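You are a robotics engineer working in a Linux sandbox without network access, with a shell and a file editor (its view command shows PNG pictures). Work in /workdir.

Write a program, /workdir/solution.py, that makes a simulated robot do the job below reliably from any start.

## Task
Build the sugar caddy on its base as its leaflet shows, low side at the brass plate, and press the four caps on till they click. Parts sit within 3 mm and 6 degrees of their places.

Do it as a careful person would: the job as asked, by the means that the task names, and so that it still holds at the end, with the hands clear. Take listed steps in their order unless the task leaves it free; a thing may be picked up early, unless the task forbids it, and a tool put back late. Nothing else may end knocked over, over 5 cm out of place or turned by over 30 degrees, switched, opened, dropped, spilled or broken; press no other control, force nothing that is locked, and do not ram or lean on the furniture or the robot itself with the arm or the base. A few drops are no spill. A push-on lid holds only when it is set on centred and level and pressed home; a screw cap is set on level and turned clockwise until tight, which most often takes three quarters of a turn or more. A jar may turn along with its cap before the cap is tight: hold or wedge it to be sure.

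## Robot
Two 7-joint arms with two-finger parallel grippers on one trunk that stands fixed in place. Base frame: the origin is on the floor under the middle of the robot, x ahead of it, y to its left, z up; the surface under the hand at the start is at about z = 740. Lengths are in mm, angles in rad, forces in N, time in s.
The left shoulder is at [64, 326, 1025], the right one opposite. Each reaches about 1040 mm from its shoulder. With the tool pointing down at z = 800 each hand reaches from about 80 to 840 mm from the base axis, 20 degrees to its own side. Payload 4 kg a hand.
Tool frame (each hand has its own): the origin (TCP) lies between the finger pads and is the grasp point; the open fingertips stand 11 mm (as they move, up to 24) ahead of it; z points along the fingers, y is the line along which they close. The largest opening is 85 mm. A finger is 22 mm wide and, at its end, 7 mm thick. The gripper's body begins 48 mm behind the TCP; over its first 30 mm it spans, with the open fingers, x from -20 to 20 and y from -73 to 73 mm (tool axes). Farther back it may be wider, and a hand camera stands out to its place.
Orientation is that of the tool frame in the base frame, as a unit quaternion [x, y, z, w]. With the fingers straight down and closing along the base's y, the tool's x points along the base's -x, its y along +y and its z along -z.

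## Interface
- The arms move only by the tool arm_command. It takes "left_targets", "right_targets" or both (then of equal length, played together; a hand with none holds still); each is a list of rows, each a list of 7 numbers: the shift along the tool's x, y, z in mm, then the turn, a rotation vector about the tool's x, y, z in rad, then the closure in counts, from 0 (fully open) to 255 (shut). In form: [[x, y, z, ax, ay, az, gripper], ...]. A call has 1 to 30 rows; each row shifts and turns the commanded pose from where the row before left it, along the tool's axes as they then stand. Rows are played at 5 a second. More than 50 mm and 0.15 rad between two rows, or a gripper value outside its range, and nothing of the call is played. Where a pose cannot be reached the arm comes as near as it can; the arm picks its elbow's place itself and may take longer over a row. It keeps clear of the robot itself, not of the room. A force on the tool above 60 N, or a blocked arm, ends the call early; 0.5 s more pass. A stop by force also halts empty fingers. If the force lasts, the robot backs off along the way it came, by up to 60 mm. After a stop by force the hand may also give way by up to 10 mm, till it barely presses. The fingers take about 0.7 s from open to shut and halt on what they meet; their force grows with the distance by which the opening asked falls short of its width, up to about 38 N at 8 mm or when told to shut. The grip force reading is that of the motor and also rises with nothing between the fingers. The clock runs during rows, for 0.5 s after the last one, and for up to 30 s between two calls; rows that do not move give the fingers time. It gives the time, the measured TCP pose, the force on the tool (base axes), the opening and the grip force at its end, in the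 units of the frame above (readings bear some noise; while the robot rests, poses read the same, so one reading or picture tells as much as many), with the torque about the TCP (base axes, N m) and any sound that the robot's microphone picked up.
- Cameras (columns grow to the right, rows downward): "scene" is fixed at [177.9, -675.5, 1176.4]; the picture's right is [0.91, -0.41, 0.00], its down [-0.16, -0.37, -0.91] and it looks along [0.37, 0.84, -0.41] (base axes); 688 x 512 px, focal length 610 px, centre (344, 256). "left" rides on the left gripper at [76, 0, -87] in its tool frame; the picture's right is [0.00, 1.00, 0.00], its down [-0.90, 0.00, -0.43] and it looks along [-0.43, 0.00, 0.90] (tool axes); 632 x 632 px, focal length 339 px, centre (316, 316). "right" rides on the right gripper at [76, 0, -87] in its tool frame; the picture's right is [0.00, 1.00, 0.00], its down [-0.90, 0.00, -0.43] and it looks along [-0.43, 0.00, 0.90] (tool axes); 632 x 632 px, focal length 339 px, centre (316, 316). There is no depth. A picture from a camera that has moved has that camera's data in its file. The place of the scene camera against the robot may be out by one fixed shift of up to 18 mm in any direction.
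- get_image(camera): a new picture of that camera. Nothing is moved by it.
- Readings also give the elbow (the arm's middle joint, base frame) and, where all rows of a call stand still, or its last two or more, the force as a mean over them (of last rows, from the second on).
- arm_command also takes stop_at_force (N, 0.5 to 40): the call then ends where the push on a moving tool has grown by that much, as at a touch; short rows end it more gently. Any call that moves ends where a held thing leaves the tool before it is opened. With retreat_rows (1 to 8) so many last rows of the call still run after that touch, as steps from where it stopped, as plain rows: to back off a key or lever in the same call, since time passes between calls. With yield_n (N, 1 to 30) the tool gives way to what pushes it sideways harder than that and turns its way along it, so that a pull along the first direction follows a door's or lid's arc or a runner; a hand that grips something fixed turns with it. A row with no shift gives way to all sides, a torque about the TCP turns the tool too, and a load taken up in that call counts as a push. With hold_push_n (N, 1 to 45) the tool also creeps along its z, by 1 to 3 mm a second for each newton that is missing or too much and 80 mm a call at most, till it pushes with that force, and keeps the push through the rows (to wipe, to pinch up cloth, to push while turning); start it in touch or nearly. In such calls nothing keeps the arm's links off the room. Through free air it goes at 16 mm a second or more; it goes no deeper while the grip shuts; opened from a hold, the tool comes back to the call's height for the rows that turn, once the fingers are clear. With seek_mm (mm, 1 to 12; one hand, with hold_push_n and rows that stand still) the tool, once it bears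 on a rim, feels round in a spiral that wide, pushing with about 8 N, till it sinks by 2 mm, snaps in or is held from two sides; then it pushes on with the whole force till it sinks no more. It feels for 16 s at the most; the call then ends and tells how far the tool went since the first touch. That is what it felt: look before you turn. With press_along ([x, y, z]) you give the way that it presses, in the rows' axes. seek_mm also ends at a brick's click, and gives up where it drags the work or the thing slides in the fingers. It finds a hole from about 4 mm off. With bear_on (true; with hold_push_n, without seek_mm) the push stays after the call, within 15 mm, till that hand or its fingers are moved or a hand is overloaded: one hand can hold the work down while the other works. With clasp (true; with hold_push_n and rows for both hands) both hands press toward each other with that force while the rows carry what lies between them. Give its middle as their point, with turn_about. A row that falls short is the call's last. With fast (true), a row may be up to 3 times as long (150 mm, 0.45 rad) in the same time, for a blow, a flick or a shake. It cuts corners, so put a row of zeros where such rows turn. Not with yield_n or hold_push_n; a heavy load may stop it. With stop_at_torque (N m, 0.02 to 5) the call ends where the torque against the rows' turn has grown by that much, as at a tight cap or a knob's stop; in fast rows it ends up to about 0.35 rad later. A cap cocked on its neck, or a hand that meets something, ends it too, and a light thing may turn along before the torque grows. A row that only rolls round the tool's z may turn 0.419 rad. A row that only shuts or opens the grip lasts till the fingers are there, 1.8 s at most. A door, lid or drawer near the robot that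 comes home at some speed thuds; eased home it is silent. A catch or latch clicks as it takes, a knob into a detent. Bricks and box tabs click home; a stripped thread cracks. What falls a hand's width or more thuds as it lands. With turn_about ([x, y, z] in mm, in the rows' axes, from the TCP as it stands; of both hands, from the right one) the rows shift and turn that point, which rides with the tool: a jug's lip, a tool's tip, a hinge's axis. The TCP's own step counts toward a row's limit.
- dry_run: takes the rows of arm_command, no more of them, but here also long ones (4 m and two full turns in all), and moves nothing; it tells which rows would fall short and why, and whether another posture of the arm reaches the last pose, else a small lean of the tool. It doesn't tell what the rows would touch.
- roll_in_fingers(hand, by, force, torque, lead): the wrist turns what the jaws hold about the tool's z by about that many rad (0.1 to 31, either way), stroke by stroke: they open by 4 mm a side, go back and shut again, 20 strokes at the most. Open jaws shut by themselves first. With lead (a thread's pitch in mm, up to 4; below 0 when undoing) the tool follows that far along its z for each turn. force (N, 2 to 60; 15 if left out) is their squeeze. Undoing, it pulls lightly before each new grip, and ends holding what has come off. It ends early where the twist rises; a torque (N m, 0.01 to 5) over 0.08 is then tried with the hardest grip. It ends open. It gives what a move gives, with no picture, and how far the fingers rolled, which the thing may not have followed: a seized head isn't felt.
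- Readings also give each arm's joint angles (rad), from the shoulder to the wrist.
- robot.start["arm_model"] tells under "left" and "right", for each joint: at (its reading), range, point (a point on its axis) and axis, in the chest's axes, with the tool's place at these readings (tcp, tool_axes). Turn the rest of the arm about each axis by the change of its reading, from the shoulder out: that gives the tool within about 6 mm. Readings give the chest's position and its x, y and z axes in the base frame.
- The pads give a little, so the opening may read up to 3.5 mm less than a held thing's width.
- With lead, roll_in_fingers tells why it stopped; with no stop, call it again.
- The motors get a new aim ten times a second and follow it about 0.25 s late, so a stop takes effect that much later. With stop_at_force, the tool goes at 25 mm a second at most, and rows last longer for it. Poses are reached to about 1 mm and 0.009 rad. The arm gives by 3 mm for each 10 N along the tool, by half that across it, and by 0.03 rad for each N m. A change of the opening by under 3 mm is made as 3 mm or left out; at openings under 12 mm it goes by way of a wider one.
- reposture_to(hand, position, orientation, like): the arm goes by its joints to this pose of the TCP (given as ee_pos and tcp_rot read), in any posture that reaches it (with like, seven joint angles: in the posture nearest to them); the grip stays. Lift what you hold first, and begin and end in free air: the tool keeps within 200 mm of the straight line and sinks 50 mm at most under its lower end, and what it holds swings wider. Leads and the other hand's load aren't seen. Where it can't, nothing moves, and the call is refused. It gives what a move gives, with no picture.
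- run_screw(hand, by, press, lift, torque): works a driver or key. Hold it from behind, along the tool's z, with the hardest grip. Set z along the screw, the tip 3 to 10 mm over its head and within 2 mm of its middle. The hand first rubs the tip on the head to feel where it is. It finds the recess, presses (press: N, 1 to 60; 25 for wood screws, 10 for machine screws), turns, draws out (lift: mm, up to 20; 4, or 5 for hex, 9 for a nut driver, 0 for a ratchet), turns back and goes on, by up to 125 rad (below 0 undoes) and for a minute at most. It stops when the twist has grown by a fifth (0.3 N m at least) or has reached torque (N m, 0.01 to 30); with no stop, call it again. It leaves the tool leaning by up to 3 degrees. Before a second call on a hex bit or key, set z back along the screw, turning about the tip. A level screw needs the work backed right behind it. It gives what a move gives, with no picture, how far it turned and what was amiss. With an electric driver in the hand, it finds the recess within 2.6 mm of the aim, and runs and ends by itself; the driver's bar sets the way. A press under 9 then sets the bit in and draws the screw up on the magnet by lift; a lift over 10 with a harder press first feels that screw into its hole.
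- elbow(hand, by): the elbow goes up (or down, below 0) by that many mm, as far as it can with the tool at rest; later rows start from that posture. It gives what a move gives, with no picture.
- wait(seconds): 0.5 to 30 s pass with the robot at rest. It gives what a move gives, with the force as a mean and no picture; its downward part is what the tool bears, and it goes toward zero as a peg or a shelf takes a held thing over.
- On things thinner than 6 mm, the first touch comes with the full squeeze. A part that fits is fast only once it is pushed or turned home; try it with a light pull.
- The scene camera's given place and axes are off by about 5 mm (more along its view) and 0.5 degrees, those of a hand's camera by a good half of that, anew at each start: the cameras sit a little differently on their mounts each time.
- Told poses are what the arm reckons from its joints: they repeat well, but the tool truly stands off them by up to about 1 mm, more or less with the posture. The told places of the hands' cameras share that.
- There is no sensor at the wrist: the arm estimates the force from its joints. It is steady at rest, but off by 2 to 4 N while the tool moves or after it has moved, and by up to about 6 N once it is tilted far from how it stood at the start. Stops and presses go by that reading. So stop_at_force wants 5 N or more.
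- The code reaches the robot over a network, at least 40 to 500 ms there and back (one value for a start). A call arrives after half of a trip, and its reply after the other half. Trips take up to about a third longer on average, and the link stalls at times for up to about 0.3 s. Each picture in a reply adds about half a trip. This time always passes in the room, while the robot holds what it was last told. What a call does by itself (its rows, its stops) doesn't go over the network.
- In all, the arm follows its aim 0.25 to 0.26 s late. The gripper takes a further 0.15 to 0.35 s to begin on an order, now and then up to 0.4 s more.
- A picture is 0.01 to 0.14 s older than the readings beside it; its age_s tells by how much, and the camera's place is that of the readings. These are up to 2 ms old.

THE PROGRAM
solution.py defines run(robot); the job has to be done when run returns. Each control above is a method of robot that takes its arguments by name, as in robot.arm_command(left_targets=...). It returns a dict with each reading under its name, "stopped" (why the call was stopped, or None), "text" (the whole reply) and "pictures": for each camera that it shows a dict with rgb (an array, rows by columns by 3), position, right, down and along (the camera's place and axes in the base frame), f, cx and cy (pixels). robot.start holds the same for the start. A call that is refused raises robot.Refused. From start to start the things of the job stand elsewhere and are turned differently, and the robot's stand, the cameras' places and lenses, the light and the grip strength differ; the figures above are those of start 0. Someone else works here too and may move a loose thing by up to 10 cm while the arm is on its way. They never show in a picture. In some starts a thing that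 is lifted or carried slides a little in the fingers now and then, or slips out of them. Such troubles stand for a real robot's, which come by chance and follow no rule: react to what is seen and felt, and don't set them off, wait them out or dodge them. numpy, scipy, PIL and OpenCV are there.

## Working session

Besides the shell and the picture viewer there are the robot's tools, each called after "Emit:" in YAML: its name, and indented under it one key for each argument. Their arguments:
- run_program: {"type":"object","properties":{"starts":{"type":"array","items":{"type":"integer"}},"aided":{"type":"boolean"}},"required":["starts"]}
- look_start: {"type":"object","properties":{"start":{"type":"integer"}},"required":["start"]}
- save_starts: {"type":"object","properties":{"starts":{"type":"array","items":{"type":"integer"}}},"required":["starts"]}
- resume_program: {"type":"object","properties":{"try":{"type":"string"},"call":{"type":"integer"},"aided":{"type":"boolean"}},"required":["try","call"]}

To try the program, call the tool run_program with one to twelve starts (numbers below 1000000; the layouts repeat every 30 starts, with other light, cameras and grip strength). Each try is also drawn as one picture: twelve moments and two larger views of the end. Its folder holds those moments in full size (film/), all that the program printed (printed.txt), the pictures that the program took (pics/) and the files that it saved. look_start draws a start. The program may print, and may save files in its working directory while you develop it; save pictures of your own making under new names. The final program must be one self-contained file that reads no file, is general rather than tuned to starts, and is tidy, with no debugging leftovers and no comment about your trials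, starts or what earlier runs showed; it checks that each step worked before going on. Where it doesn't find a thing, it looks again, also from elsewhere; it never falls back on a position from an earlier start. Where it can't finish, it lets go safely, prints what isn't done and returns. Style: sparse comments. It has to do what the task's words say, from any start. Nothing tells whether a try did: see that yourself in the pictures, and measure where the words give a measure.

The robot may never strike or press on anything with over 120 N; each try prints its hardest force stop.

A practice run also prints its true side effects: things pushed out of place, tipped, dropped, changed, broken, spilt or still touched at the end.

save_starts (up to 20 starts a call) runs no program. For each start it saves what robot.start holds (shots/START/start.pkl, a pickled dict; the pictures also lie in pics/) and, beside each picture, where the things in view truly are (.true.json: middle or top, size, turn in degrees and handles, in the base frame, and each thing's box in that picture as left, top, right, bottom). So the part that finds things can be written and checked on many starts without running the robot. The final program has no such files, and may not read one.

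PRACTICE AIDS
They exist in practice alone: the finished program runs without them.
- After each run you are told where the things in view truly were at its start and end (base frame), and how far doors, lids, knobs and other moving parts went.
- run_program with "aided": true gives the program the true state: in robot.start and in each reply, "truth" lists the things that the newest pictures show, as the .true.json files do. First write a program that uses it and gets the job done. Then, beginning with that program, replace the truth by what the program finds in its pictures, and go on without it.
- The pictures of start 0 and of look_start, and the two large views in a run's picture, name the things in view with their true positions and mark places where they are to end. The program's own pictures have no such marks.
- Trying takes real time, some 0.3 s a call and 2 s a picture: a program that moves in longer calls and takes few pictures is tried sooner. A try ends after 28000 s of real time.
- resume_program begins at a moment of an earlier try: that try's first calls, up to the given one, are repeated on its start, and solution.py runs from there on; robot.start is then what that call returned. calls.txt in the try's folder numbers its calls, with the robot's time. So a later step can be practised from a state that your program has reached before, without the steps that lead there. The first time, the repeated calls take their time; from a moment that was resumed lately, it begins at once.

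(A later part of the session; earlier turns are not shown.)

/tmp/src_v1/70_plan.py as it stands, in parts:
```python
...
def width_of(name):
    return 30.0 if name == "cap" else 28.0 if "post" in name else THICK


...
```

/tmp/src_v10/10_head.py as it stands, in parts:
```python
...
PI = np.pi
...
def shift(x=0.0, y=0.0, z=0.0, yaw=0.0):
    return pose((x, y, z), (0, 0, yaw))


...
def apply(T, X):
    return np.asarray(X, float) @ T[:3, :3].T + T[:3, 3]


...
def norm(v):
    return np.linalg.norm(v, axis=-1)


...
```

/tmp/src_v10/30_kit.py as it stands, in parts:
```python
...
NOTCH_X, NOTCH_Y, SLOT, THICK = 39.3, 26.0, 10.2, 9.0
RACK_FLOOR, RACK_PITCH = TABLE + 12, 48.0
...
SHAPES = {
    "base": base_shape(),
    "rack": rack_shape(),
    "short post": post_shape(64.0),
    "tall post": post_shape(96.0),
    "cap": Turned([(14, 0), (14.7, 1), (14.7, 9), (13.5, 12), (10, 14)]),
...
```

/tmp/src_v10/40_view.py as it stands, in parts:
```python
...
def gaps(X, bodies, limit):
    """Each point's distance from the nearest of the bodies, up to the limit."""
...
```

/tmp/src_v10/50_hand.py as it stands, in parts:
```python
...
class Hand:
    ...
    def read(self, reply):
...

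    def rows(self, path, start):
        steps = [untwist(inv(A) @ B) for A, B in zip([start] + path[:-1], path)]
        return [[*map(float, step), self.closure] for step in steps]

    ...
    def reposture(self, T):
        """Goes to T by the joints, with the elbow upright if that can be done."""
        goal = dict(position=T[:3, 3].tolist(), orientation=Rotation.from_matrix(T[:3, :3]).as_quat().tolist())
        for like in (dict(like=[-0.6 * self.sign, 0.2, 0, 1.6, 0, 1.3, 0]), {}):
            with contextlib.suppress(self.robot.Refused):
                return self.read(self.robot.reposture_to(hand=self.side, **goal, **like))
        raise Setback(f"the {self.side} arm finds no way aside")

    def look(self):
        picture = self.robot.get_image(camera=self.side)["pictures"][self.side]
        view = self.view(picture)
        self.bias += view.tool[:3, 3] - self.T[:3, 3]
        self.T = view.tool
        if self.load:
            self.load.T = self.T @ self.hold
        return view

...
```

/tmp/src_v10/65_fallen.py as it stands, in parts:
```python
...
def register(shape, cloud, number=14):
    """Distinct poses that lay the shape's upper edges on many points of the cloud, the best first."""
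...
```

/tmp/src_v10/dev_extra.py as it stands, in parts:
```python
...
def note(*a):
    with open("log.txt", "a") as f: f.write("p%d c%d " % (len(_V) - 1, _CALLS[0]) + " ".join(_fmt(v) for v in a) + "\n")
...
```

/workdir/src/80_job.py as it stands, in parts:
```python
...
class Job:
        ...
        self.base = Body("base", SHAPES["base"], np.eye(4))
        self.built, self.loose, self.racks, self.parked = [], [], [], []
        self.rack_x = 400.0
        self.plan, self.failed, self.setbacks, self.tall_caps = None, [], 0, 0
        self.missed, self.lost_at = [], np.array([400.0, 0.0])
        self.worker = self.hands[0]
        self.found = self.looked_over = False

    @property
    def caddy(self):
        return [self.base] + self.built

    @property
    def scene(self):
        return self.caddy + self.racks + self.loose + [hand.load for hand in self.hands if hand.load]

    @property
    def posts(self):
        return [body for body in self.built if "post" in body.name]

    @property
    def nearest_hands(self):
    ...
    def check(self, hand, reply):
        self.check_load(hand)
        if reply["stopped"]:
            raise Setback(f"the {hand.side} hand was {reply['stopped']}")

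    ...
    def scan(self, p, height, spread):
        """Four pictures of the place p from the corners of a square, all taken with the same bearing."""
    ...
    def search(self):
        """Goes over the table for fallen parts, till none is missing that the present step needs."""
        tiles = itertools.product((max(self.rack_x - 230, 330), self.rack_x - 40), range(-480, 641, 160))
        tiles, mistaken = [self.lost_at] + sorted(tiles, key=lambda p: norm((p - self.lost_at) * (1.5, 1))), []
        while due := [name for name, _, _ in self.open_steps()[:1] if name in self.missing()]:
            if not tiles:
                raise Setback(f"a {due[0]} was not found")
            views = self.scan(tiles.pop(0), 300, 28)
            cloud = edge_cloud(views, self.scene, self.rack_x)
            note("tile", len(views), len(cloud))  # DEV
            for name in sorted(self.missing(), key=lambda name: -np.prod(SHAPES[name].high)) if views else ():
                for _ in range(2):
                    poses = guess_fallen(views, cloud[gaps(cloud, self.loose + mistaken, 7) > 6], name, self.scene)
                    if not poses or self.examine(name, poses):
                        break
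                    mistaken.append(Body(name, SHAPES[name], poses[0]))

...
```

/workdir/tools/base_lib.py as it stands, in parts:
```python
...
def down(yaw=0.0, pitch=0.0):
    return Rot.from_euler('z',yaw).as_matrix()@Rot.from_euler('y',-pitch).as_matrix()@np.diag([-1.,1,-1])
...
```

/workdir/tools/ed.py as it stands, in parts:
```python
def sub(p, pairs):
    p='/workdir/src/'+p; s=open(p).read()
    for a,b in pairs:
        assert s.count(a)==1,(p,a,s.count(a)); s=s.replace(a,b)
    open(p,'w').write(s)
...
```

```bash
cd /workdir && for d in runs/053_*; do echo "$(basename $d): $(grep 'placed cap' $d/log.txt | tail -4 | awk '{printf "%s/%s ", $6,$7}')"; done; grep -E "=====|SETBACK| dry |reposture" runs/053_start777781/log.txt | sed -n '/end board/,/===== cap/p' | cut -c1-230 | head -44
```

```text
053_start123459: 0.93/120 0.82/116 0.91/176 0.91/179 
053_start390: 0.92/120 0.96/139 0.93/176 0.92/120 
053_start394: 0.73/120 0.88/144 0.85/158 0.82/120 
053_start396: 0.95/152 0.90/99 0.92/120 0.90/176 
053_start398: 0.85/120 0.93/174 0.94/148 0.87/120 
053_start400: 0.93/108 0.92/240 0.90/112 0.92/239 
053_start411: 0.91/120 0.83/120 0.88/192 0.97/167 
053_start413: 0.92/183 0.95/186 0.92/120 0.96/108 
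053_start416: 0.79/120 0.95/135 0.74/136 0.81/120 
053_start419: 0.90/176 0.87/120 0.93/120 0.93/160 
053_start777781: 0.93/175 0.81/120 0.93/135 0.92/120 
053_start904533: 0.90/177 0.89/156 0.89/107 0.88/113 
p58 c225 ===== end board left 0.70 [460.26 -164.47 751.71] [-118.00 0.00 0.00] 0.22
p58 c227 dry left hand would fall short: row 12, 13, 14, 15 (row 12: joint 7 at its end (1 is at the shoulder); short by 11.0 mm and 0.052 rad; another posture of the arm re
p58 c228 dry left hand would fall short: row 13, 14, 15, 16, 17 (row 13: joint 7 at its end (1 is at the shoulder); short by 9.0 mm and 0.035 rad; another posture of the arm
p58 c229 dry left hand would fall short: row 15, 16, 17, 18, 19, 20, 21 (row 15: joint 7 at its end (1 is at the shoulder); short by 11.0 mm and 0.052 rad; another posture o
p58 c230 dry left hand would fall short: row 14, 15, 16, 17, 18, 19 (row 14: joint 6, 7 at its end (1 is at the shoulder); short by 20.0 mm and 0.087 rad; another posture of
p61 c242 dry left hand would fall short: row 21 (row 21: joint 5, 7 at its end (1 is at the shoulder); short by 28.0 mm and 0.0 rad; another posture of the arm reaches the l
p61 c243 dry left hand would fall short: row 20 (row 20: joint 5, 7 at its end (1 is at the shoulder); short by 27.0 mm and 0.0 rad; another posture of the arm reaches the l
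p61 c244 dry left hand would fall short: row 21, 22 (row 21: joint 5, 7 at its end (1 is at the shoulder); short by 10.0 mm and 0.0 rad; another posture of the arm reaches t
p61 c245 dry left hand would fall short: row 14 (row 14: joint 5, 7 at its end (1 is at the shoulder); short by 27.0 mm and 0.0 rad; another posture of the arm reaches the l
p61 c246 dry left hand would fall short: row 15 (row 15: joint 5, 7 at its end (1 is at the shoulder); short by 26.0 mm and 0.0 rad; another posture of the arm reaches the l
p61 c247 dry left hand would fall short: row 17 (row 17: joint 5, 7 at its end (1 is at the shoulder); short by 33.0 mm and 0.0 rad; another posture of the arm reaches the l
p61 c248 dry left hand would fall short: row 16 (row 16: joint 5, 7 at its end (1 is at the shoulder); short by 27.0 mm and 0.0 rad; another posture of the arm reaches the l
p64 c265 reposture left True [0.39 0.77 2.00]
p65 c270 ===== end board left 0 [460.25 -68.47 751.58] [118.00 0.00 0.00] 0.40
p65 c272 dry left hand would fall short: row 22, 23 (row 22: joint 5, 7 at its end (1 is at the shoulder); short by 16.0 mm and 0.227 rad; another posture of the arm reaches
p65 c273 dry left hand would fall short: row 22, 23, 24 (row 22: joint 5, 7 at its end (1 is at the shoulder); short by 7.0 mm and 0.087 rad; another posture of the arm reac
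p65 c274 dry left hand would fall short: row 23, 24, 25 (row 23: joint 5, 7 at its end (1 is at the shoulder); short by 7.0 mm and 0.087 rad; another posture of the arm reac
p65 c275 dry left hand would fall short: row 22, 23, 24 (row 22: joint 5, 7 at its end (1 is at the shoulder); short by 8.0 mm and 0.105 rad; another posture of the arm reac
p65 c277 reposture left True [0.41 0.72 1.95]
p65 c280 dry left hand would fall short: row 16, 17, 18 (row 16: joint 7 at its end (1 is at the shoulder); short by 3.0 mm and 0.0 rad; another posture of the arm reaches t
p65 c281 dry left hand would fall short: row 18, 19, 20 (row 18: joint 7 at its end (1 is at the shoulder); short by 18.0 mm and 0.0 rad; another posture of the arm reaches 
p65 c282 dry left hand would fall short: row 16, 17, 18, 19, 20, 21 (row 16: joint 6, 7 at its end (1 is at the shoulder); short by 8.0 mm and 0.0 rad; another posture of th
p65 c283 dry left hand would fall short: row 17, 18, 19, 20, 21, 22 (row 17: joint 6, 7 at its end (1 is at the shoulder); short by 19.0 mm and 0.017 rad; another posture of
p65 c284 dry left hand would fall short: row 6, 7, 8, 9, 10, 11, 12, 13, 14, 15, 16, 17, 18, 24 (row 6: joint 6, 7 at its end (1 is at the shoulder); short by 25.0 mm and 0.
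p65 c285 dry left hand would fall short: row 6, 7, 8, 9, 10, 11, 12, 13, 14, 15, 16, 17, 18, 25 (row 6: joint 6, 7 at its end (1 is at the shoulder); short by 8.0 mm and 0.0
p65 c286 dry left hand would fall short: row 7, 8, 9, 10, 11, 12, 13, 14, 15, 16, 17, 18, 19, 25, 26 (row 7: joint 6, 7 at its end (1 is at the shoulder); short by 31.0 mm a
p65 c287 dry left hand would fall short: row 6, 7, 8, 9, 10, 11, 12, 13, 14, 15, 16, 17, 23, 24, 25 (row 6: joint 6, 7 at its end (1 is at the shoulder); short by 30.0 mm an
p65 c287 SETBACK the end board is out of reach 
p65 c289 dry left hand would fall short: row 7, 8 (row 7: joint 6, 7 at its end (1 is at the shoulder); short by 34.0 mm and 0.14 rad; another posture of the arm reaches the
p65 c290 dry left hand would fall short: row 8, 9, 10 (row 8: joint 6, 7 at its end (1 is at the shoulder); short by 18.0 mm and 0.087 rad; another posture of the arm reache
p65 c291 dry left hand would fall short: row 9, 10, 11, 12 (row 9: joint 6, 7 at its end (1 is at the shoulder); short by 22.0 mm and 0.105 rad; another posture of the arm r
p65 c292 dry left hand would fall short: row 9, 10, 11, 12 (row 9: joint 6, 7 at its end (1 is at the shoulder); short by 27.0 mm and 0.14 rad; another posture of the arm re
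p68 c306 reposture left True [0.49 0.59 1.86]
p71 c317 ===== end board right 0 [460.25 -68.47 751.58] [118.00 0.00 0.00] 0.40
p80 c349 ===== long divider left 1.53 [404.16 463.87 751.44] [0.00 26.00 0.00] 0.22
p80 c352 reposture right True [0.39 0.13 1.20]
p83 c364 dry left hand would fall short: row 11, 12, 13, 14, 15 (row 11: joint 6, 7 at its end (1 is at the shoulder); short by 13.0 mm and 0.052 rad; another posture of the
p83 c365 dry left hand would fall short: row 12, 13, 14, 15, 16 (row 12: joint 6, 7 at its end (1 is at the shoulder); short by 18.0 mm and 0.052 rad; another posture of the
p83 c366 dry left hand would fall short: row 10, 11, 12, 13, 14, 15, 16, 17 (row 10: joint 6, 7 at its end (1 is at the shoulder); short by 6.0 mm and 0.035 rad; another pos
p83 c367 dry left hand would fall short: row 11, 12, 13, 14, 15 (row 11: joint 6, 7 at its end (1 is at the shoulder); short by 4.0 mm and 0.017 rad; another posture of the 
p83 c368 dry left hand would fall short: row 13, 14, 15, 16, 17, 18 (row 13: joint 6, 7 at its end (1 is at the shoulder); short by 18.0 mm and 0.087 rad; another posture of
p83 c369 dry left hand would fall short: row 14, 15, 16, 17, 18, 19, 20 (row 14: joint 6, 7 at its end (1 is at the shoulder); short by 3.0 mm and 0.017 rad; another posture
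p83 c370 dry left hand would fall short: row 14, 15, 16, 17, 18, 19 (row 14: joint 6, 7 at its end (1 is at the shoulder); short by 18.0 mm and 0.105 rad; another posture of
p84 c377 dry left hand would fall short: row 21, 22, 23, 24, 25, 26, 27 (row 21: joint 6, 7 at its end (1 is at the shoulder); short by 2.0 mm and 0.122 rad; another posture
```

```bash
cd /workdir && grep -E "=====|SETBACK|tile|fallen|aside|thud|down|base again|taken|offered" runs/053_start904533/log.txt | sed -n '/===== long/,/===== sloped/p' | cut -c1-150 | head -70
```

```text
p80 c304 ===== long divider left 1.46 [556.45 268.48 752.06] [0.00 26.00 0.00] 0.22
p83 c318 SETBACK the long divider slipped out of the fingers 
p89 c342 base again 0.68
p93 c355 tile 4 313
p97 c365 fallen long divider 0.49 [476.67 269.38 775.48] 1.05
p101 c375 tile 4 217
p105 c385 fallen long divider 0.35 [682.09 206.76 878.93] 89.84
p109 c395 tile 4 118
p113 c405 fallen long divider 0.76 [682.95 94.80 813.43] 1.32
p117 c415 tile 4 54
p121 c425 tile 4 273
p125 c437 tile 4 19
p129 c450 tile 4 54
p133 c462 fallen long divider 0.86 [525.57 78.78 780.24] 0.62
p137 c475 tile 4 64
p141 c485 tile 4 59
p145 c498 tile 4 33
p149 c508 tile 4 23
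p153 c520 tile 4 13
p157 c532 tile 4 27
p161 c542 tile 4 22
p165 c552 tile 4 86
p169 c562 tile 4 20
p173 c572 tile 4 13
p173 c572 SETBACK a long divider was not found 
p179 c598 base again 0.70
p183 c611 tile 4 156
p187 c621 fallen long divider 0.89 [554.41 268.89 776.29] 0.20
p187 c621 ===== long divider left 1.46 [556.52 364.48 752.12] [0.00 26.00 0.00] 0.22
p194 c646 down -1.10 [-1.30 1.20 0.60]
p195 c651 ===== long divider left 0 [554.50 268.91 752.00] [0.00 -26.00 0.00] 0.40
p203 c678 down -0.61 [-2.10 2.40 1.70]
p204 c683 ===== sloped divider right 1.55 [611.69 -311.76 752.00] [-39.30 0.00 0.00] 0.40
```

```bash
cd /workdir && cat src/65_fallen.py; sed -n '255,282p' runs/053_start777781/calls.txt | tr '\n' ';'; grep -E "^p6[45] c2(6[0-9]|7[5-9]) " runs/053_start777781/log.txt | grep -v " dry " | cut -c1-220; cat src/dev_extra.py | head -60
```

```text
# ---------------------------------------------------------------- finding a part that has fallen

def gradients(view):
    """The slopes of the three colours' logarithms, along the picture's right and down."""
    image = np.log(view.smooth + 25)
    return [cv2.Sobel(image, cv2.CV_32F, *order, scale=1 / 8) for order in ((1, 0), (0, 1))]


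def edge_cloud(views, scene, rack_x):
    """Points in space on the edges that the views agree on and that belong to nothing known."""
    slopes, heights, found = [gradients(view) for view in views], TABLE + np.arange(-3, 130, 1.5), []
    for view, (gx, gy) in zip(views, slopes):
        grain = max(np.median(np.hypot(gx, gy).max(-1)), 0.003)
        ridges = cv2.Canny(*((20 * g / grain).astype(np.int16) for g in (gx, gy)), 45, 80, L2gradient=True)
        by_kit = cv2.dilate(colours(view)["wood"] + colours(view)["brass"], np.ones((7, 7), np.uint8))
        uv = np.argwhere((ridges * by_kit > 0) & ~view.blocked)[:, ::-1].astype(float)
        if len(uv) < 50:
            continue
        uv = uv[::len(uv) // 6000 + 1]
        here = np.stack([view.read(uv, gx), view.read(uv, gy)], -1)
        normal = np.linalg.svd(here)[2][:, 0]
        a, b, c = (norm(view.read(uv + k * normal, gx) * normal[:, :1] + view.read(uv + k * normal, gy) * normal[:, 1:])
                   for k in (-1, 0, 1))
        uv += normal * (0.5 * (c - a) / np.maximum(2 * b - a - c, 1e-6)).clip(-1, 1)[:, None]
        X = view.on_plane(uv[:, None], heights[:, None])
        here = np.concatenate([view.read(uv, gx), view.read(uv, gy), 0.05 * np.log(view.read(uv) + 25)], -1)[:, None]
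        cost = 0
        for other, (ox, oy) in zip(views, slopes):
            if other is not view:
                at = other.project(X)
                there = np.concatenate([other.read(at, ox), other.read(at, oy), 0.05 * np.log(other.read(at) + 25)], -1)
                miss = norm(there - here) / (norm(there[..., :6]) + norm(here[..., :6]) + 0.005)
                cost = cost + np.where(other.shows(at), np.minimum(miss, 0.7), 0.5) / (len(views) - 1)
        k, i = cost[:, 1:-1].argmin(1) + 1, np.arange(len(uv))
        rival = np.where(abs(np.arange(len(heights)) - k[:, None]) > 5, cost, 1).min(1)
        found.append(X[i, k][(cost[i, k] < 0.35) & (rival > cost[i, k] + 0.08)])
    trees, X = [cKDTree(X) for X in found], np.vstack(found + [np.zeros((0, 3))])
    X = X[sum((tree.query(X)[0] < 1.8 for tree in trees), np.zeros(len(X))) > 2]
    X = X[(X[:, 2] > TABLE + 4) & (X[:, 0] > 60) & (depth_behind(X, rack_x) > -18)]
    X = X[gaps(X, scene, 4) > 3]
    _, cell, count = np.unique((X / 2.5).round(), axis=0, return_inverse=True, return_counts=True)
    return np.stack([np.bincount(cell.ravel(), v, len(count)) for v in X.T], -1) / count[:, None]


def tangents(X):
    """The points that lie on lines, and the lines' directions."""
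    near = cKDTree(X).query_ball_point(X, 8)
    rows = []
    for p, group in zip(X, near):
        if len(group) > 4:
            middle = X[group].mean(0)
            _, spread, axes = np.linalg.svd(X[group] - middle, full_matrices=False)
            if spread[1] < 0.35 * spread[0]:
                rows.append(np.r_[middle + axes[0] * ((p - middle) @ axes[0]), axes[0]])
    return np.reshape(rows, (-1, 6))


def pair_frames(A, B):
    """For pairs of points with directions: a frame at the first, and what the second looks like in it."""
    d = B[:, :3] - A[:, :3]
    x = A[:, 3:] * np.where((d * A[:, 3:]).sum(1, keepdims=True) < 0, -1, 1)
    z = np.cross(x, d)
    along, off = (d * x).sum(1), norm(z)
    z /= off[:, None] + 1e-9
    F = np.tile(np.eye(4), (len(A), 1, 1))
    F[:, :3] = np.stack([x, np.cross(z, x), z, A[:, :3]], -1)
    looks = np.c_[0.5 * along, off, 10 * abs(np.einsum("ni,nij->nj", B[:, 3:], F[:, :3, :3]))]
    keep = (off > 15) & (along > 4)
    return F[keep], looks[keep]


def register(shape, cloud, number=14):
    """Distinct poses that lay the shape's upper edges on many points of the cloud, the best first."""
    lines = tangents(cloud) if len(cloud) > 20 else cloud[:0]
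    if len(lines) < 15:
        return []
    rng = np.random.default_rng(0)
    model = np.c_[shape.points, shape.dirs][shape.convex]
    frames, looks = pair_frames(*model[rng.integers(len(model), size=(2, 120000))])
    A, B = lines[rng.integers(len(lines), size=(2, 20000))]
    close = norm(A[:, :3] - B[:, :3]) < 0.8 * norm(shape.high - shape.low)
    seen, wanted = (v[:500] for v in pair_frames(A[close], B[close]))
    if not len(seen):
        return []
    miss, k = cKDTree(looks).query(wanted, 30)
    poses = (seen[:, None] @ np.linalg.inv(frames[k]))[miss < 4]
    low = shape.low - 4
    cells = np.stack(np.meshgrid(*map(np.arange, low, shape.high + 5), indexing="ij"), -1)
    gap, index = cKDTree(model[:, :3]).query(cells, distance_upper_bound=5)
    pull = (shape.out[shape.convex][index % len(model)], np.exp(-0.5 * (gap / 1.8) ** 2))
    sample, scores = rng.permutation(cloud)[:400], []
    for T in np.array_split(poses, len(poses) // 500 + 1):
        at = ((sample - T[:, None, :3, 3]) @ T[:, :3, :3] - low).round().astype(int)
        at = tuple(np.moveaxis(at.clip(0, np.array(gap.shape) - 1), -1, 0))
        upward = (pull[0][at] * T[:, None, 2, :3]).sum(-1) > -0.3
        scores.append((pull[1][at] * upward).sum(1))
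    found = []
    for T in poses[np.argsort(-np.concatenate(scores))[:600]]:
        corners = apply(T, [shape.low, shape.high, (shape.low[0], *shape.high[1:])])
        if len(found) < number and all(abs(corners - other).max() > 9 for _, other in found):
            found.append((T, corners))
    return [T for T, _ in found]


def middle_of(body):
    return body.T @ shift(*(body.shape.low + body.shape.high) / 2)


def fit_freely(views, body, scene, slack):
    """Fits a body that may lie any way, within about so many mm."""
    size = np.maximum(body.shape.high - body.shape.low, 150 if body.name == "cap" else 30) / 2
    sigma = slack * np.r_[1, 1, 1, 1 / np.maximum(np.roll(size, 1), np.roll(size, 2))]
    return fit_edges(views, [body], scene, middle_of(body), sigma)


def guess_cap(views, cloud):
    """Poses with every tilt, where the cloud has most points on brass."""
    for view in views:
        brass = cv2.dilate(colours(view)["brass"], np.ones((9, 9), np.uint8))
        cloud = cloud[view.read(view.project(cloud), brass) > 0.5]
    near = max(cKDTree(cloud).query_ball_point(cloud, 24), key=len, default=[])
    if len(near) < 12:
        return []
    p = (cloud[near].min(0) + cloud[near].max(0)) / 2
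    return [shift(*p, 2 * PI * k / n) @ pose(rot=(tilt, 0, 0)) @ shift(z=-7)
            for tilt, n in ((0, 1), (PI, 1), (PI / 4, 6), (PI / 2, 8)) for k in range(n)]


def guess_fallen(views, cloud, name, scene):
    """Likely poses of a part that lies anyhow, the best first."""
    if name == "cap":
        return guess_cap(views, cloud)
    tried = []
    for T in register(SHAPES[name], cloud):
        body = Body(name, SHAPES[name], T)
        support = fit_freely(views[::2], body, scene, 1.5).support
        if support > 0.6 and lowest(body) > TABLE - 8:
            tried.append((support, body.T))
    return [T for _, T in sorted(tried, key=lambda t: -t[0])[:3]]


def lowest(body):
    return apply(body.T, body.shape.corners)[:, 2].min()


def dowel_contrast(views, post, scene):
    """How much brighter the place of the post's dowel is than what is beside it."""
    p, found = apply(post.T, (0, 0, top_of(post.name) + 4)), [0.0]
    for view in views:
        ray = (view.T[:3, 3] - p) / norm(view.T[:3, 3] - p)
        side = np.cross(ray, post.T[:3, 2])
        if view.clear(np.array([p + 6 * ray]), scene + [post])[0]:
            a, b, c = np.log(view.read(view.project(p + np.outer((-8, 0, 8), side / norm(side))))[:, 0] + 25)
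            found.append(np.tanh((b - max(a, c)) / 0.2))
    return float(np.mean(found))


def right_way_up(views, cap, scene):
    """From -1 to 1: is it the dome that shines and the underside that is evenly lit?"""
    ring, votes, weight = np.vstack([circle(r, 16) for r in (7.5, 9.5, 11.5)]), 0.0, 0.2
    for view in views:
        eye = apply(inv(cap.T), view.T[:3, 3])
        facing, X = eye[2] / norm(eye), apply(cap.T, np.c_[ring, np.full(48, 13.0 * (eye[2] > 0))])
        seen = view.clear(X, [body for body in scene if body is not cap])
        if abs(facing) > 0.3 and seen.sum() > 24:
            low, high = np.percentile(np.log(view.read(view.project(X[seen]))[:, 0] + 10), (15, 85))
            note("face", facing, high - low)  # DEV
            votes, weight = votes + facing * np.tanh((high - low - 0.25) / 0.08), weight + abs(facing)
    return votes / weight


def turned_over(name):
    return pose((0, 0, top_of(name)), (PI, 0, 0))


def look_alikes(name):
    """Turns and shifts that leave a part's outline nearly as it is."""
    if width_of(name) > THICK:
        return [end @ shift(yaw=k * PI / 2) for end in (np.eye(4), turned_over(name))
                for k in range(1 if name == "cap" else 4)]
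    middle = pose((0, 0, top_of(name) / 2), (0, (top_of(name) - top_of(name, 1)) / 2, 0))
    return [middle @ pose((x, 0, 0), flip) @ inv(middle) for x in (0, -10, 10, -20, 20) for flip in PI * np.eye(4, 3)]


def settle_fallen(views, name, poses, scene):
    """The best of the poses by views from all round, also tried the other way up and the other way round."""
    tried = []
    for T in poses:
        body = Body(name, SHAPES[name], T)
        support = fit_freely(views, body, scene, 2.5).support
        tried.append((support + 0.15 * (name == "cap" and abs(T[2, 2]) > 0.9), body.T))
    T, tried = max(tried, key=lambda t: t[0])[1], []
    clue = right_way_up if name == "cap" else dowel_contrast if "post" in name else None
    for twin in look_alikes(name):
        body = Body(name, SHAPES[name], T @ twin)
        support = fit_freely(views, body, scene, 1 if clue else 2).support
        tried.append((support + (0.2 * clue(views, body, scene) if clue else 0), support, body))
    note("ends", " ".join("%.2f" % t[0] for t in tried))  # DEV
    return max(tried, key=lambda t: t[0])[1:]
255 367.7 s dry_run;256 370.0 s arm_command;257 370.2 s get_image;258 371.8 s arm_command;259 371.9 s get_image;260 378.8 s arm_command;261 381.1 s arm_command;262 382.6 s arm_command;263 384.3 s arm_command;264 384.5 s dry_run;265 387.3 s arm_command;266 388.4 s reposture_to;267 388.6 s dry_run;268 391.6 s arm_command;269 391.8 s get_image;270 393.3 s arm_command;271 393.5 s dry_run;272 393.6 s dry_run;273 393.8 s dry_run;274 394.0 s dry_run;275 394.2 s dry_run;276 397.1 s arm_command;277 398.2 s reposture_to;278 398.4 s dry_run;279 398.5 s dry_run;280 398.7 s dry_run;281 398.9 s dry_run;282 399.1 s dry_run;p64 c261 down -0.71 [-1.80 0.40 2.60]
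p64 c265 reposture left True [0.39 0.77 2.00]
p65 c277 reposture left True [0.41 0.72 1.95]


# ---- dev hooks
import pickle, traceback, time
_LOG, _V, _TRUTH = [], [], [None]
_NAMES = {'caddy base': 'base', 'low front board': 'front board', 'tall back board': 'back board', 'sloped end board': 'end board', 'brass post cap': 'cap'}
def _fmt(a):
    if isinstance(a, (np.ndarray, list)) and len(a) and not isinstance(a[0], str):
        a = np.array(a, float)
        if len(a) >= 6: return "[" + " ".join("%.2f" % v for v in a[:3]) + " | " + " ".join("%.1f" % (1000 * v) for v in a[3:6]) + "".join(" %.2f" % v for v in a[6:]) + "]"
        return "[" + " ".join("%.2f" % v for v in a) + "]"
    return "%.2f" % a if isinstance(a, (float, np.floating)) else str(a)
_CALLS = [0]
def note(*a):
    with open("log.txt", "a") as f: f.write("p%d c%d " % (len(_V) - 1, _CALLS[0]) + " ".join(_fmt(v) for v in a) + "\n")
_look, _fit, _run = Hand.look, fit_edges, run
def _look2(self):
    v = _look(self); v.n = len(_V); _V.append(dict(told=v.told, tool=v.tool, f=v.f, centre=v.centre, side=self.side, opening=self.opening, read=self.T.copy(), lens=self.lens.copy(), truth=_TRUTH[0], load=self.load and (self.load.name, self.load.T.copy())))
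    cv2.imwrite("v%03d.png" % v.n, v.rgb[:, :, ::-1])
    if self.load and _TRUTH[0]:
        s = self.load.shape; c = apply(self.load.T, (s.low + s.high) / 2)
        ts = [t for t in _TRUTH[0] if _NAMES.get(t["name"], t["name"]) == self.load.name]
        if ts:
            t = min(ts, key=lambda t: norm(t["centre"] - c))
            if norm(t["centre"] - c) < 60: note("true-believed", (t["centre"] - c) @ v.tool[:3, :3], "tilt", t["tilt"], "believed %.1f" % np.degrees(np.arccos(min(1, self.load.T[2, 2]))))
    return v
Hand.look = _look2
def fit_edges(views, bodies, scene, pivot, sigma, search=True):
    before = [b.T.copy() for b in bodies]
    r = _fit(views, bodies, scene, pivot, sigma, search)
    if len(views) == 1:
        _LOG.append(dict(n=views[0].n, T=views[0].T.copy(), before=before, bodies=[(b.name, b.T.copy()) for b in bodies], scene=[(b.name, b.T.copy()) for b in scene if b not in bodies], pivot=pivot.copy(), sigma=sigma, search=search, support=r.support, count=r.count, move=r.move))
    return r
class _Proxy:
    def __init__(self, robot): self._r, self.start, self.Refused = robot, robot.start, robot.Refused
    def __getattr__(self, name):
        def call(**k):
            _CALLS[0] += 1
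            r = getattr(self._r, name)(**k)
            if name == "get_image": _TRUTH[0] = r.get("truth")
            if name == "dry_run" and "every row is in reach" not in r["text"]: note("dry", r["text"][:160].replace("\n", " "))
            if name != "dry_run" and (r.get("heard") or r.get("stopped")): note("EVENT", r.get("t"), r.get("heard"), str(r.get("stopped"))[:110], r.get("left_opening"), r.get("right_opening"), r.get("left_ee_pos"), r.get("right_ee_pos"))
            return r
        return call
def run(robot):
    t0 = time.process_time()
    try:
        _run(_Proxy(robot))
    except Exception:
        print(traceback.format_exc()[-900:])
    finally:
        note("cpu", time.process_time() - t0)
        pickle.dump((_V, _LOG), open("fits.pkl", "wb"))
```

```bash
cd /workdir && cp solution.py /tmp/solution_053.py && cat > solution.py <<'E'
import numpy as np
def show(tag, r):
    print(tag, np.round(r["left_joint angles"],2), r["left_elbow"], r["left_ee_pos"], r.get("stopped"), r["t"])
def run(robot):
    r = robot.start
    show("start", r)
    print(r["text"][:300])
    pos, rot = r["left_ee_pos"], r["left_tcp_rot"]
    for k in range(3):
        r = robot.elbow(hand="left", by=150)
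        show("elbow", r); print(r["text"][:200])
    r = robot.reposture_to(hand="left", position=list(pos), orientation=list(rot), like=[-0.6, 0.2, 0, 1.6, 0, 1.3, 0])
    show("repost", r)
E
```

```text
(no output)
```

Emit:
resume_program:
  try: "053_start777781"
  call: 266

```text
start 777781: the program ran to its end; ended at 403 s after 4 calls; force stops 0; side effects: none; picture: runs/054_start777781/film.png
truly, at the start (base frame, mm): caddy base middle [454.0, 172.0, 750.0], turned -90.0 degrees; short post middle [254.0, -84.0, 776.0], turned -76.0 degrees; short post middle [250.0, 249.0, 776.0], turned -151.0 degrees; tall post middle [261.0, 320.0, 792.0], turned -176.0 degrees; tall post middle [240.0, 127.0, 792.0], turned -82.0 degrees; low front board middle [405.0, 512.0, 775.0], turned 0.0 degrees; tall back board middle [405.0, 416.0, 791.0], turned 0.0 degrees; long divider middle [405.0, 464.0, 777.0], turned 0.0 degrees; long divider middle [405.0, 368.0, 777.0], turned 0.0 degrees; sloped end board middle [460.0, -68.0, 790.0], turned 0.0 degrees; sloped end board middle [460.0, -164.0, 790.0], turned 0.0 degrees; sloped divider middle [460.0, -116.0, 791.0], turned 0.0 degrees; sloped divider middle [460.0, -212.0, 791.0], turned 0.0 degrees; brass post cap middle [302.0, 90.0, 747.0], turned 19.0 degrees; brass post cap middle [319.0, -232.0, 747.0], turned 37.0 degrees; brass post cap middle [269.0, 22.0, 747.0], turned 120.0 degrees
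truly, at the end (base frame, mm): caddy base middle [454.0, 172.0, 750.0], turned -90.0 degrees; short post middle [376.0, 291.0, 784.0], turned -90.0 degrees; short post middle [375.0, 54.0, 784.0], turned 0.0 degrees; tall post middle [532.0, 54.0, 800.0], turned 90.0 degrees; tall post middle [533.0, 290.0, 800.0], turned 180.0 degrees; low front board middle [375.0, 172.0, 783.0], turned 90.0 degrees; tall back board middle [532.0, 172.0, 799.0], turned -90.0 degrees; long divider middle [405.0, 464.0, 777.0], turned 0.0 degrees; long divider middle [405.0, 368.0, 777.0], turned 0.0 degrees; sloped end board middle [460.0, -68.0, 790.0], turned 0.0 degrees; sloped end board middle [455.0, 290.0, 798.0], turned 0.0 degrees; sloped divider middle [460.0, -116.0, 791.0], turned 0.0 degrees; sloped divider middle [460.0, -212.0, 791.0], turned 0.0 degrees; brass post cap middle [302.0, 90.0, 747.0], turned 19.0 degrees; brass post cap middle [319.0, -232.0, 747.0], turned 37.0 degrees; brass post cap middle [269.0, 22.0, 747.0], turned 120.0 degrees
start [ 0.39  0.77  2.    1.74  2.45 -1.74 -2.12] [340.0, 230.0, 1323.0] [330.5, 540.1, 1060.0] None 388.2
t: 388.2
left_ee_pos: [330.5, 540.1, 1060.0]
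left_tcp_rot: [0.956, 0.294, -0.002, 0.0]
left_force: [-0.9, 0.0, 0.9]
left_wrist_torque: [0.0, -0.22, -0.05]
left_opening: 18.0
left_finger_force: 0.0
left_joint angles: [0.391, 0.771, 2.002, 1.745, 2.447, -1.735, -2.124]
left_elbow: [340.0, 230.0, 1323.
elbow [ 0.43  0.16  1.27  1.75  2.99 -1.35 -2.87] [129.2, 308.9, 1440.0] [329.6, 540.1, 1059.8] None 390.8
t: 390.8
left_ee_pos: [329.6, 540.1, 1059.8]
left_tcp_rot: [0.956, 0.294, -0.001, 0.0]
left_force: [-0.7, 0.4, 1.3]
left_wrist_torque: [-0.02, -0.24, -0.02]
left_opening: 18.0
left_finger_force: 0.1
l
elbow [ 0.43  0.16  1.27  1.75  2.99 -1.35 -2.86] [129.1, 308.9, 1439.0] [329.5, 540.1, 1059.7] None 391.8
t: 391.8
left_ee_pos: [329.5, 540.1, 1059.7]
left_tcp_rot: [0.956, 0.294, -0.001, 0.0]
left_force: [-0.7, 0.5, 1.3]
left_wrist_torque: [-0.04, -0.23, -0.02]
left_opening: 18.0
left_finger_force: 0.0
l
elbow [ 0.43  0.16  1.27  1.75  2.99 -1.35 -2.86] [129.1, 308.9, 1439.0] [329.5, 540.1, 1059.7] None 392.8
t: 392.8
left_ee_pos: [329.5, 540.1, 1059.7]
left_tcp_rot: [0.956, 0.294, -0.001, 0.0]
left_force: [-0.8, 0.6, 1.3]
left_wrist_torque: [-0.05, -0.24, -0.02]
left_opening: 18.0
left_finger_force: 0.0
l
repost [-0.61  0.09  0.05  1.72  0.    1.33  0.06] [88.0, 356.1, 1444.1] [330.8, 540.0, 1059.5] None 403.4
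```

```bash
cd /workdir && sed -n '/^def free_slots/,/^def /p' src/70_plan.py; sed -n '/^def find_rack/,/^def /p' src/60_find.py; grep -n "joints\[2\]" src/*.py | cut -c1-170; grep -E "=====|SETBACK|tile|fallen|aside|thud|down|base again|taken|offered" runs/053_start390/log.txt | sed -n '/===== sloped/,/===== cap/p' | cut -c1-150 | head -20;  grep -E "=====|SETBACK|tile|fallen|aside|thud|down|base again|taken|offered" runs/053_start396/log.txt | sed -n '/===== long/,/===== sloped/p' | cut -c1-150 | head -24
```

```text
def free_slots(hand, grasp, width, racks, scene, rack_x):
    """Poses in the racks' empty slots for a board in this grasp, each with its cost."""
    if width > THICK or grasp[2, 2] > -0.7:
        return []
    boards = [body for body in scene if body.name != "rack"]
    slots = [rack.T @ shift(y=k * RACK_PITCH, yaw=yaw) for rack in racks for k in range(4) for yaw in (0, PI)]
    return [(2 + max(hand.strain(shift(z=z) @ T @ grasp) for z in (0, 120)) + abs(hand.shoulder[1] - T[1, 3]) / 300
             + pose_cost(T @ grasp, hand_points(18), scene, rack_x), T)
            for T in slots if gaps(apply(T, [(x, 0, 20) for x in range(-120, 121, 20)]), boards, 8).min() > 7]


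def meetings(giver, held, width, plan, heights, rack_x):
def find_rack(views, names, scene):
    """A rack, followed by its boards, and how well they fit."""
    boards = [Body(name, SHAPES[name], shift(y=RACK_PITCH * k)) for k, name in enumerate(names)]
    layers = []
    for body in boards:
        half, y = body.shape.high[0], body.T[1, 3]
        for share in (-0.8, 0, 0.8):
            x = share * half + np.linspace(-12, 12, 7)
            x = np.r_[x, np.sign(share) * (half + np.array([7, 12]))] if share else x
            image = evidence(views, "red" if "divider" in body.name else "pale",
                             [RACK_FLOOR + top_of(body.name, share * half) - 2], scene)
            layers.append((image, np.c_[x, np.full(len(x), y)], np.where(abs(x) < half, 1, -1)))
    poses = match(layers, np.radians(np.arange(-180, 180, 3)), RACK_FLOOR)
    views = nearest(views, apply(poses[0], (0, 1.5 * RACK_PITCH, 40)))
    bodies = [Body("rack", SHAPES["rack"], np.eye(4))] + boards
    return bodies, best_fit(views, bodies, scene, poses, (4, 4, 1.5, 0.002, 0.002, 0.025))


def grooves_seen(views, post, scene):
src/80_job.py:59:            if other is not hand or abs(hand.joints[2]) > 1.3 and not hand.load:
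src/80_job.py:63:        if hand in self.parked or abs(hand.joints[2]) < (1.3 if hand.load else 0.7):
src/80_job.py:84:        if not there or abs(hand.joints[2]) > 0.5:
p101 c357 ===== sloped divider left 0.87 [560.17 -116.29 752.28] [-39.30 0.00 0.00] 0.22
p108 c385 down -0.79 [0.20 1.20 2.10]
p109 c390 ===== sloped divider right 0.84 [560.27 -212.29 752.29] [39.30 0.00 0.00] 0.22
p112 c403 SETBACK the sloped divider slipped out of the fingers 
p118 c428 base again 0.95
p122 c441 tile 4 152
p126 c451 fallen sloped divider 0.95 [554.86 -212.05 791.29] 0.37
p126 c451 ===== sloped divider left 2.12 [554.69 -211.86 752.00] [39.30 0.00 0.00] 0.40
p132 c476 down 2.68 [0.50 1.10 -0.80]
p133 c481 ===== cap left 0 [391.88 -121.28 740.00] [-118.00 -78.00 52.00] -0.00
p75 c281 ===== long divider left 1.45 [455.93 167.62 752.73] [0.00 26.00 0.00] 0.22
p83 c309 down 18.06 [-0.20 2.00 2.10]
p84 c311 SETBACK the long divider caught on an edge and tipped in the fingers 
p85 c313 aside 2.08 [455.73 311.62 752.52] False
p86 c318 set down [1.39 -0.72 15.46] [0.80 0.80 0.60]
p86 c318 SETBACK the long divider cannot be put down 
p87 c320 aside 2.40 [455.87 215.62 752.66] False
p88 c325 set down [0.61 -0.14 -0.71] [-1.10 0.30 6.30]
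p94 c349 base again 0.84
p94 c349 ===== long divider left 1.45 [455.80 263.62 752.59] [0.00 26.00 0.00] 0.22
p101 c376 down 18.39 [-0.60 1.60 1.70]
p102 c378 SETBACK the long divider caught on an edge and tipped in the fingers 
p109 c402 base again 0.86
p109 c402 aside 2.24 [455.80 263.62 752.59] False
p110 c410 set down [2.83 0.93 2.92] [2.60 0.70 14.00]
p110 c412 ===== long divider left 1.45 [455.77 215.34 752.00] [0.00 26.00 0.00] 0.22
p118 c439 down -0.91 [1.10 1.70 0.40]
p119 c444 ===== long divider right 0.35 [456.09 263.28 752.00] [0.00 -26.00 0.00] 0.40
p126 c471 down 2.56 [-1.40 -0.20 1.00]
p127 c476 ===== sloped divider right 0.84 [511.13 -411.39 752.99] [-39.30 0.00 0.00] 0.22
```

```bash
cd /workdir && python3 - <<'E'
exec(open('tools/ed.py').read())
sub('50_hand.py',[
("""    def rows(self, path, start):""",'''    @property
    def wander(self):
        """How far the arm has strayed from its usual posture, with the elbow upright and the wrist bent down."""
        return abs(self.joints[2]) + 2 * (self.joints[5] < 0)

    def rows(self, path, start):'''),
("""    def look(self):""",'''    def raise_elbow(self):
        with contextlib.suppress(self.robot.Refused):
            self.read(self.robot.elbow(hand=self.side, by=150))

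    def look(self):'''),
])
sub('80_job.py',[
("abs(hand.joints[2]) > 1.3 and","hand.wander > 1.3 and"),
("abs(hand.joints[2]) < (1.3","hand.wander < (1.3"),
("""        if not there or abs(hand.joints[2]) > 0.5:
            note("reposture", hand.side, there, np.array(hand.joints[:3]))  # DEV
            self.check(hand, hand.reposture(T))
""","""        if not there or hand.wander > 0.5:
            note("reposture", hand.side, there, np.array(hand.joints[:3]), hand.joints[5])  # DEV
            self.check(hand, hand.reposture(T))
        if hand.wander > 0.5:
            note("reposture again", hand.side, np.array(hand.joints[:3]), hand.joints[5])  # DEV
            hand.raise_elbow()
            self.check(hand, hand.reposture(T))
"""),
("""            views = self.scan(tiles.pop(0), 300, 28)
""","""            tile = tiles.pop(0)
            views = self.scan(tile, 300, 28)
            slots = [T for T in empty_slots(self.racks, self.scene + mistaken) if norm(T[:2, 3] - tile) < 130]
"""),
("""                    poses = guess_fallen(views, cloud[gaps(cloud, self.loose + mistaken, 7) > 6], name, self.scene)
""","""                    unknown = cloud[gaps(cloud, self.loose + mistaken, 7) > 6]
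                    poses = guess_fallen(views, unknown, name, self.scene, slots * (width_of(name) == THICK))
"""),
])
sub('65_fallen.py',[
('''def guess_fallen(views, cloud, name, scene):
    """Likely poses of a part that lies anyhow, the best first."""''','''def guess_fallen(views, cloud, name, scene, slots):
    """Likely poses of a part that lies anyhow or stands in one of the slots, the best first."""'''),
("for T in register(SHAPES[name], cloud):","for T in register(SHAPES[name], cloud) + slots:"),
])
sub('70_plan.py',[
('''def free_slots(hand, grasp, width, racks, scene, rack_x):''','''def empty_slots(racks, scene):
    boards = [body for body in scene if body.name != "rack"]
    slots = [rack.T @ shift(y=k * RACK_PITCH, yaw=yaw) for rack in racks for k in range(4) for yaw in (0, PI)]
    return [T for T in slots if gaps(apply(T, [(x, 0, 20) for x in range(-120, 121, 20)]), boards, 8).min() > 7]


def free_slots(hand, grasp, width, racks, scene, rack_x):'''),
('''    boards = [body for body in scene if body.name != "rack"]
    slots = [rack.T @ shift(y=k * RACK_PITCH, yaw=yaw) for rack in racks for k in range(4) for yaw in (0, PI)]
    return [(2 + max''','''    return [(2 + max'''),
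('''rack_x), T)
            for T in slots if gaps(apply(T, [(x, 0, 20) for x in range(-120, 121, 20)]), boards, 8).min() > 7]''','''rack_x), T) for T in empty_slots(racks, scene)]'''),
])
E
sed -n '/^def empty_slots/,/^def meetings/p' src/70_plan.py; sed -n '/def search/,/def examine/p' src/80_job.py; cat tools/resume.py | head -50; grep -n guess_fallen tools/*.py tools/*.sh
```

```text
def empty_slots(racks, scene):
    boards = [body for body in scene if body.name != "rack"]
    slots = [rack.T @ shift(y=k * RACK_PITCH, yaw=yaw) for rack in racks for k in range(4) for yaw in (0, PI)]
    return [T for T in slots if gaps(apply(T, [(x, 0, 20) for x in range(-120, 121, 20)]), boards, 8).min() > 7]


def free_slots(hand, grasp, width, racks, scene, rack_x):
    """Poses in the racks' empty slots for a board in this grasp, each with its cost."""
    if width > THICK or grasp[2, 2] > -0.7:
        return []
    return [(2 + max(hand.strain(shift(z=z) @ T @ grasp) for z in (0, 120)) + abs(hand.shoulder[1] - T[1, 3]) / 300
             + pose_cost(T @ grasp, hand_points(18), scene, rack_x), T) for T in empty_slots(racks, scene)]


def meetings(giver, held, width, plan, heights, rack_x):
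    def search(self):
        """Goes over the table for fallen parts, till none is missing that the present step needs."""
        tiles = itertools.product((max(self.rack_x - 230, 330), self.rack_x - 40), range(-480, 641, 160))
        tiles, mistaken = [self.lost_at] + sorted(tiles, key=lambda p: norm((p - self.lost_at) * (1.5, 1))), []
        while due := [name for name, _, _ in self.open_steps()[:1] if name in self.missing()]:
            if not tiles:
                raise Setback(f"a {due[0]} was not found")
            tile = tiles.pop(0)
            views = self.scan(tile, 300, 28)
            slots = [T for T in empty_slots(self.racks, self.scene + mistaken) if norm(T[:2, 3] - tile) < 130]
            cloud = edge_cloud(views, self.scene, self.rack_x)
            note("tile", len(views), len(cloud))  # DEV
            for name in sorted(self.missing(), key=lambda name: -np.prod(SHAPES[name].high)) if views else ():
                for _ in range(2):
                    unknown = cloud[gaps(cloud, self.loose + mistaken, 7) > 6]
                    poses = guess_fallen(views, unknown, name, self.scene, slots * (width_of(name) == THICK))
                    if not poses or self.examine(name, poses):
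                        break
                    mistaken.append(Body(name, SHAPES[name], poses[0]))

    def examine(self, name, poses):
# usage: resume.py RUN PICTURE [extra.py]: builds a solution.py that goes on from the state after that picture
import subprocess,base64,zlib
exec(open('/workdir/tools/dev.py').read())
d,V,L=runlog(sys.argv[1]); n=int(sys.argv[2]); st=int(d.split('start')[-1])
l=[l for l in L if l['n']<=n and l['bodies'][0][0]=='base' and len(l['scene'])>1][-1]
lens={s:[v['lens'] for v in V if v['side']==s][-1] for s in('left','right')}
r=FakeRobot(st).start
state=dict(caddy=[(a,T.tolist()) for a,T in l['bodies']],rest=[(a,T.tolist()) for a,T in l['scene']],lens={k:v.tolist() for k,v in lens.items()},
           arm_model={s:{'point':np.array(r['arm_model'][s]['point']).tolist()} for s in lens},chest=list(map(float,r['chest position'])))
subprocess.run(['/workdir/tools/build.sh'])
code='''
_STATE = %r
def _resumed(self, attempt):
    bodies = [Body(n, SHAPES[n], np.array(T)) for n, T in _STATE["caddy"]]
    self.base, self.built = bodies[0], bodies[1:]
    rest = [Body(n, SHAPES[n], np.array(T)) for n, T in _STATE["rest"]]
    self.racks = [b for b in rest if b.name == "rack"]; self.loose = [b for b in rest if b.name != "rack"]
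    self.rack_x = max(r.T[0, 3] for r in self.racks)
    for h in self.hands:
        h.lens = np.array(_STATE["lens"][h.side]); h.closure = int(np.clip(255 - 3 * h.opening, 0, 255))
    for b in self.built:
        ps = [s for s in STEPS if s[0] == b.name][0][1]
        b.place = min(ps, key=lambda p: norm((self.base.T @ p)[:3, 3] - b.T[:3, 3]))
        b.checked = b.clicked = True
    _hook(self)
def _hook(job): pass
Job.find_kit = _resumed
_init = Job.__init__
def _init2(self, robot):
    robot.start["arm_model"] = _STATE["arm_model"]; robot.start["chest position"] = _STATE["chest"]
    _init(self, robot)
Job.__init__ = _init2
_ALL = STEPS
''' % state
if len(sys.argv)>3: code+=open(sys.argv[3]).read()
open('/workdir/solution.py','a').write(code)
tools/state.py:18:        T=settle_fallen(near,name,guess_fallen(far,cloud,name,job.scene),job.scene)[1].T; pickle.dump(T,open(f,'wb'))
```

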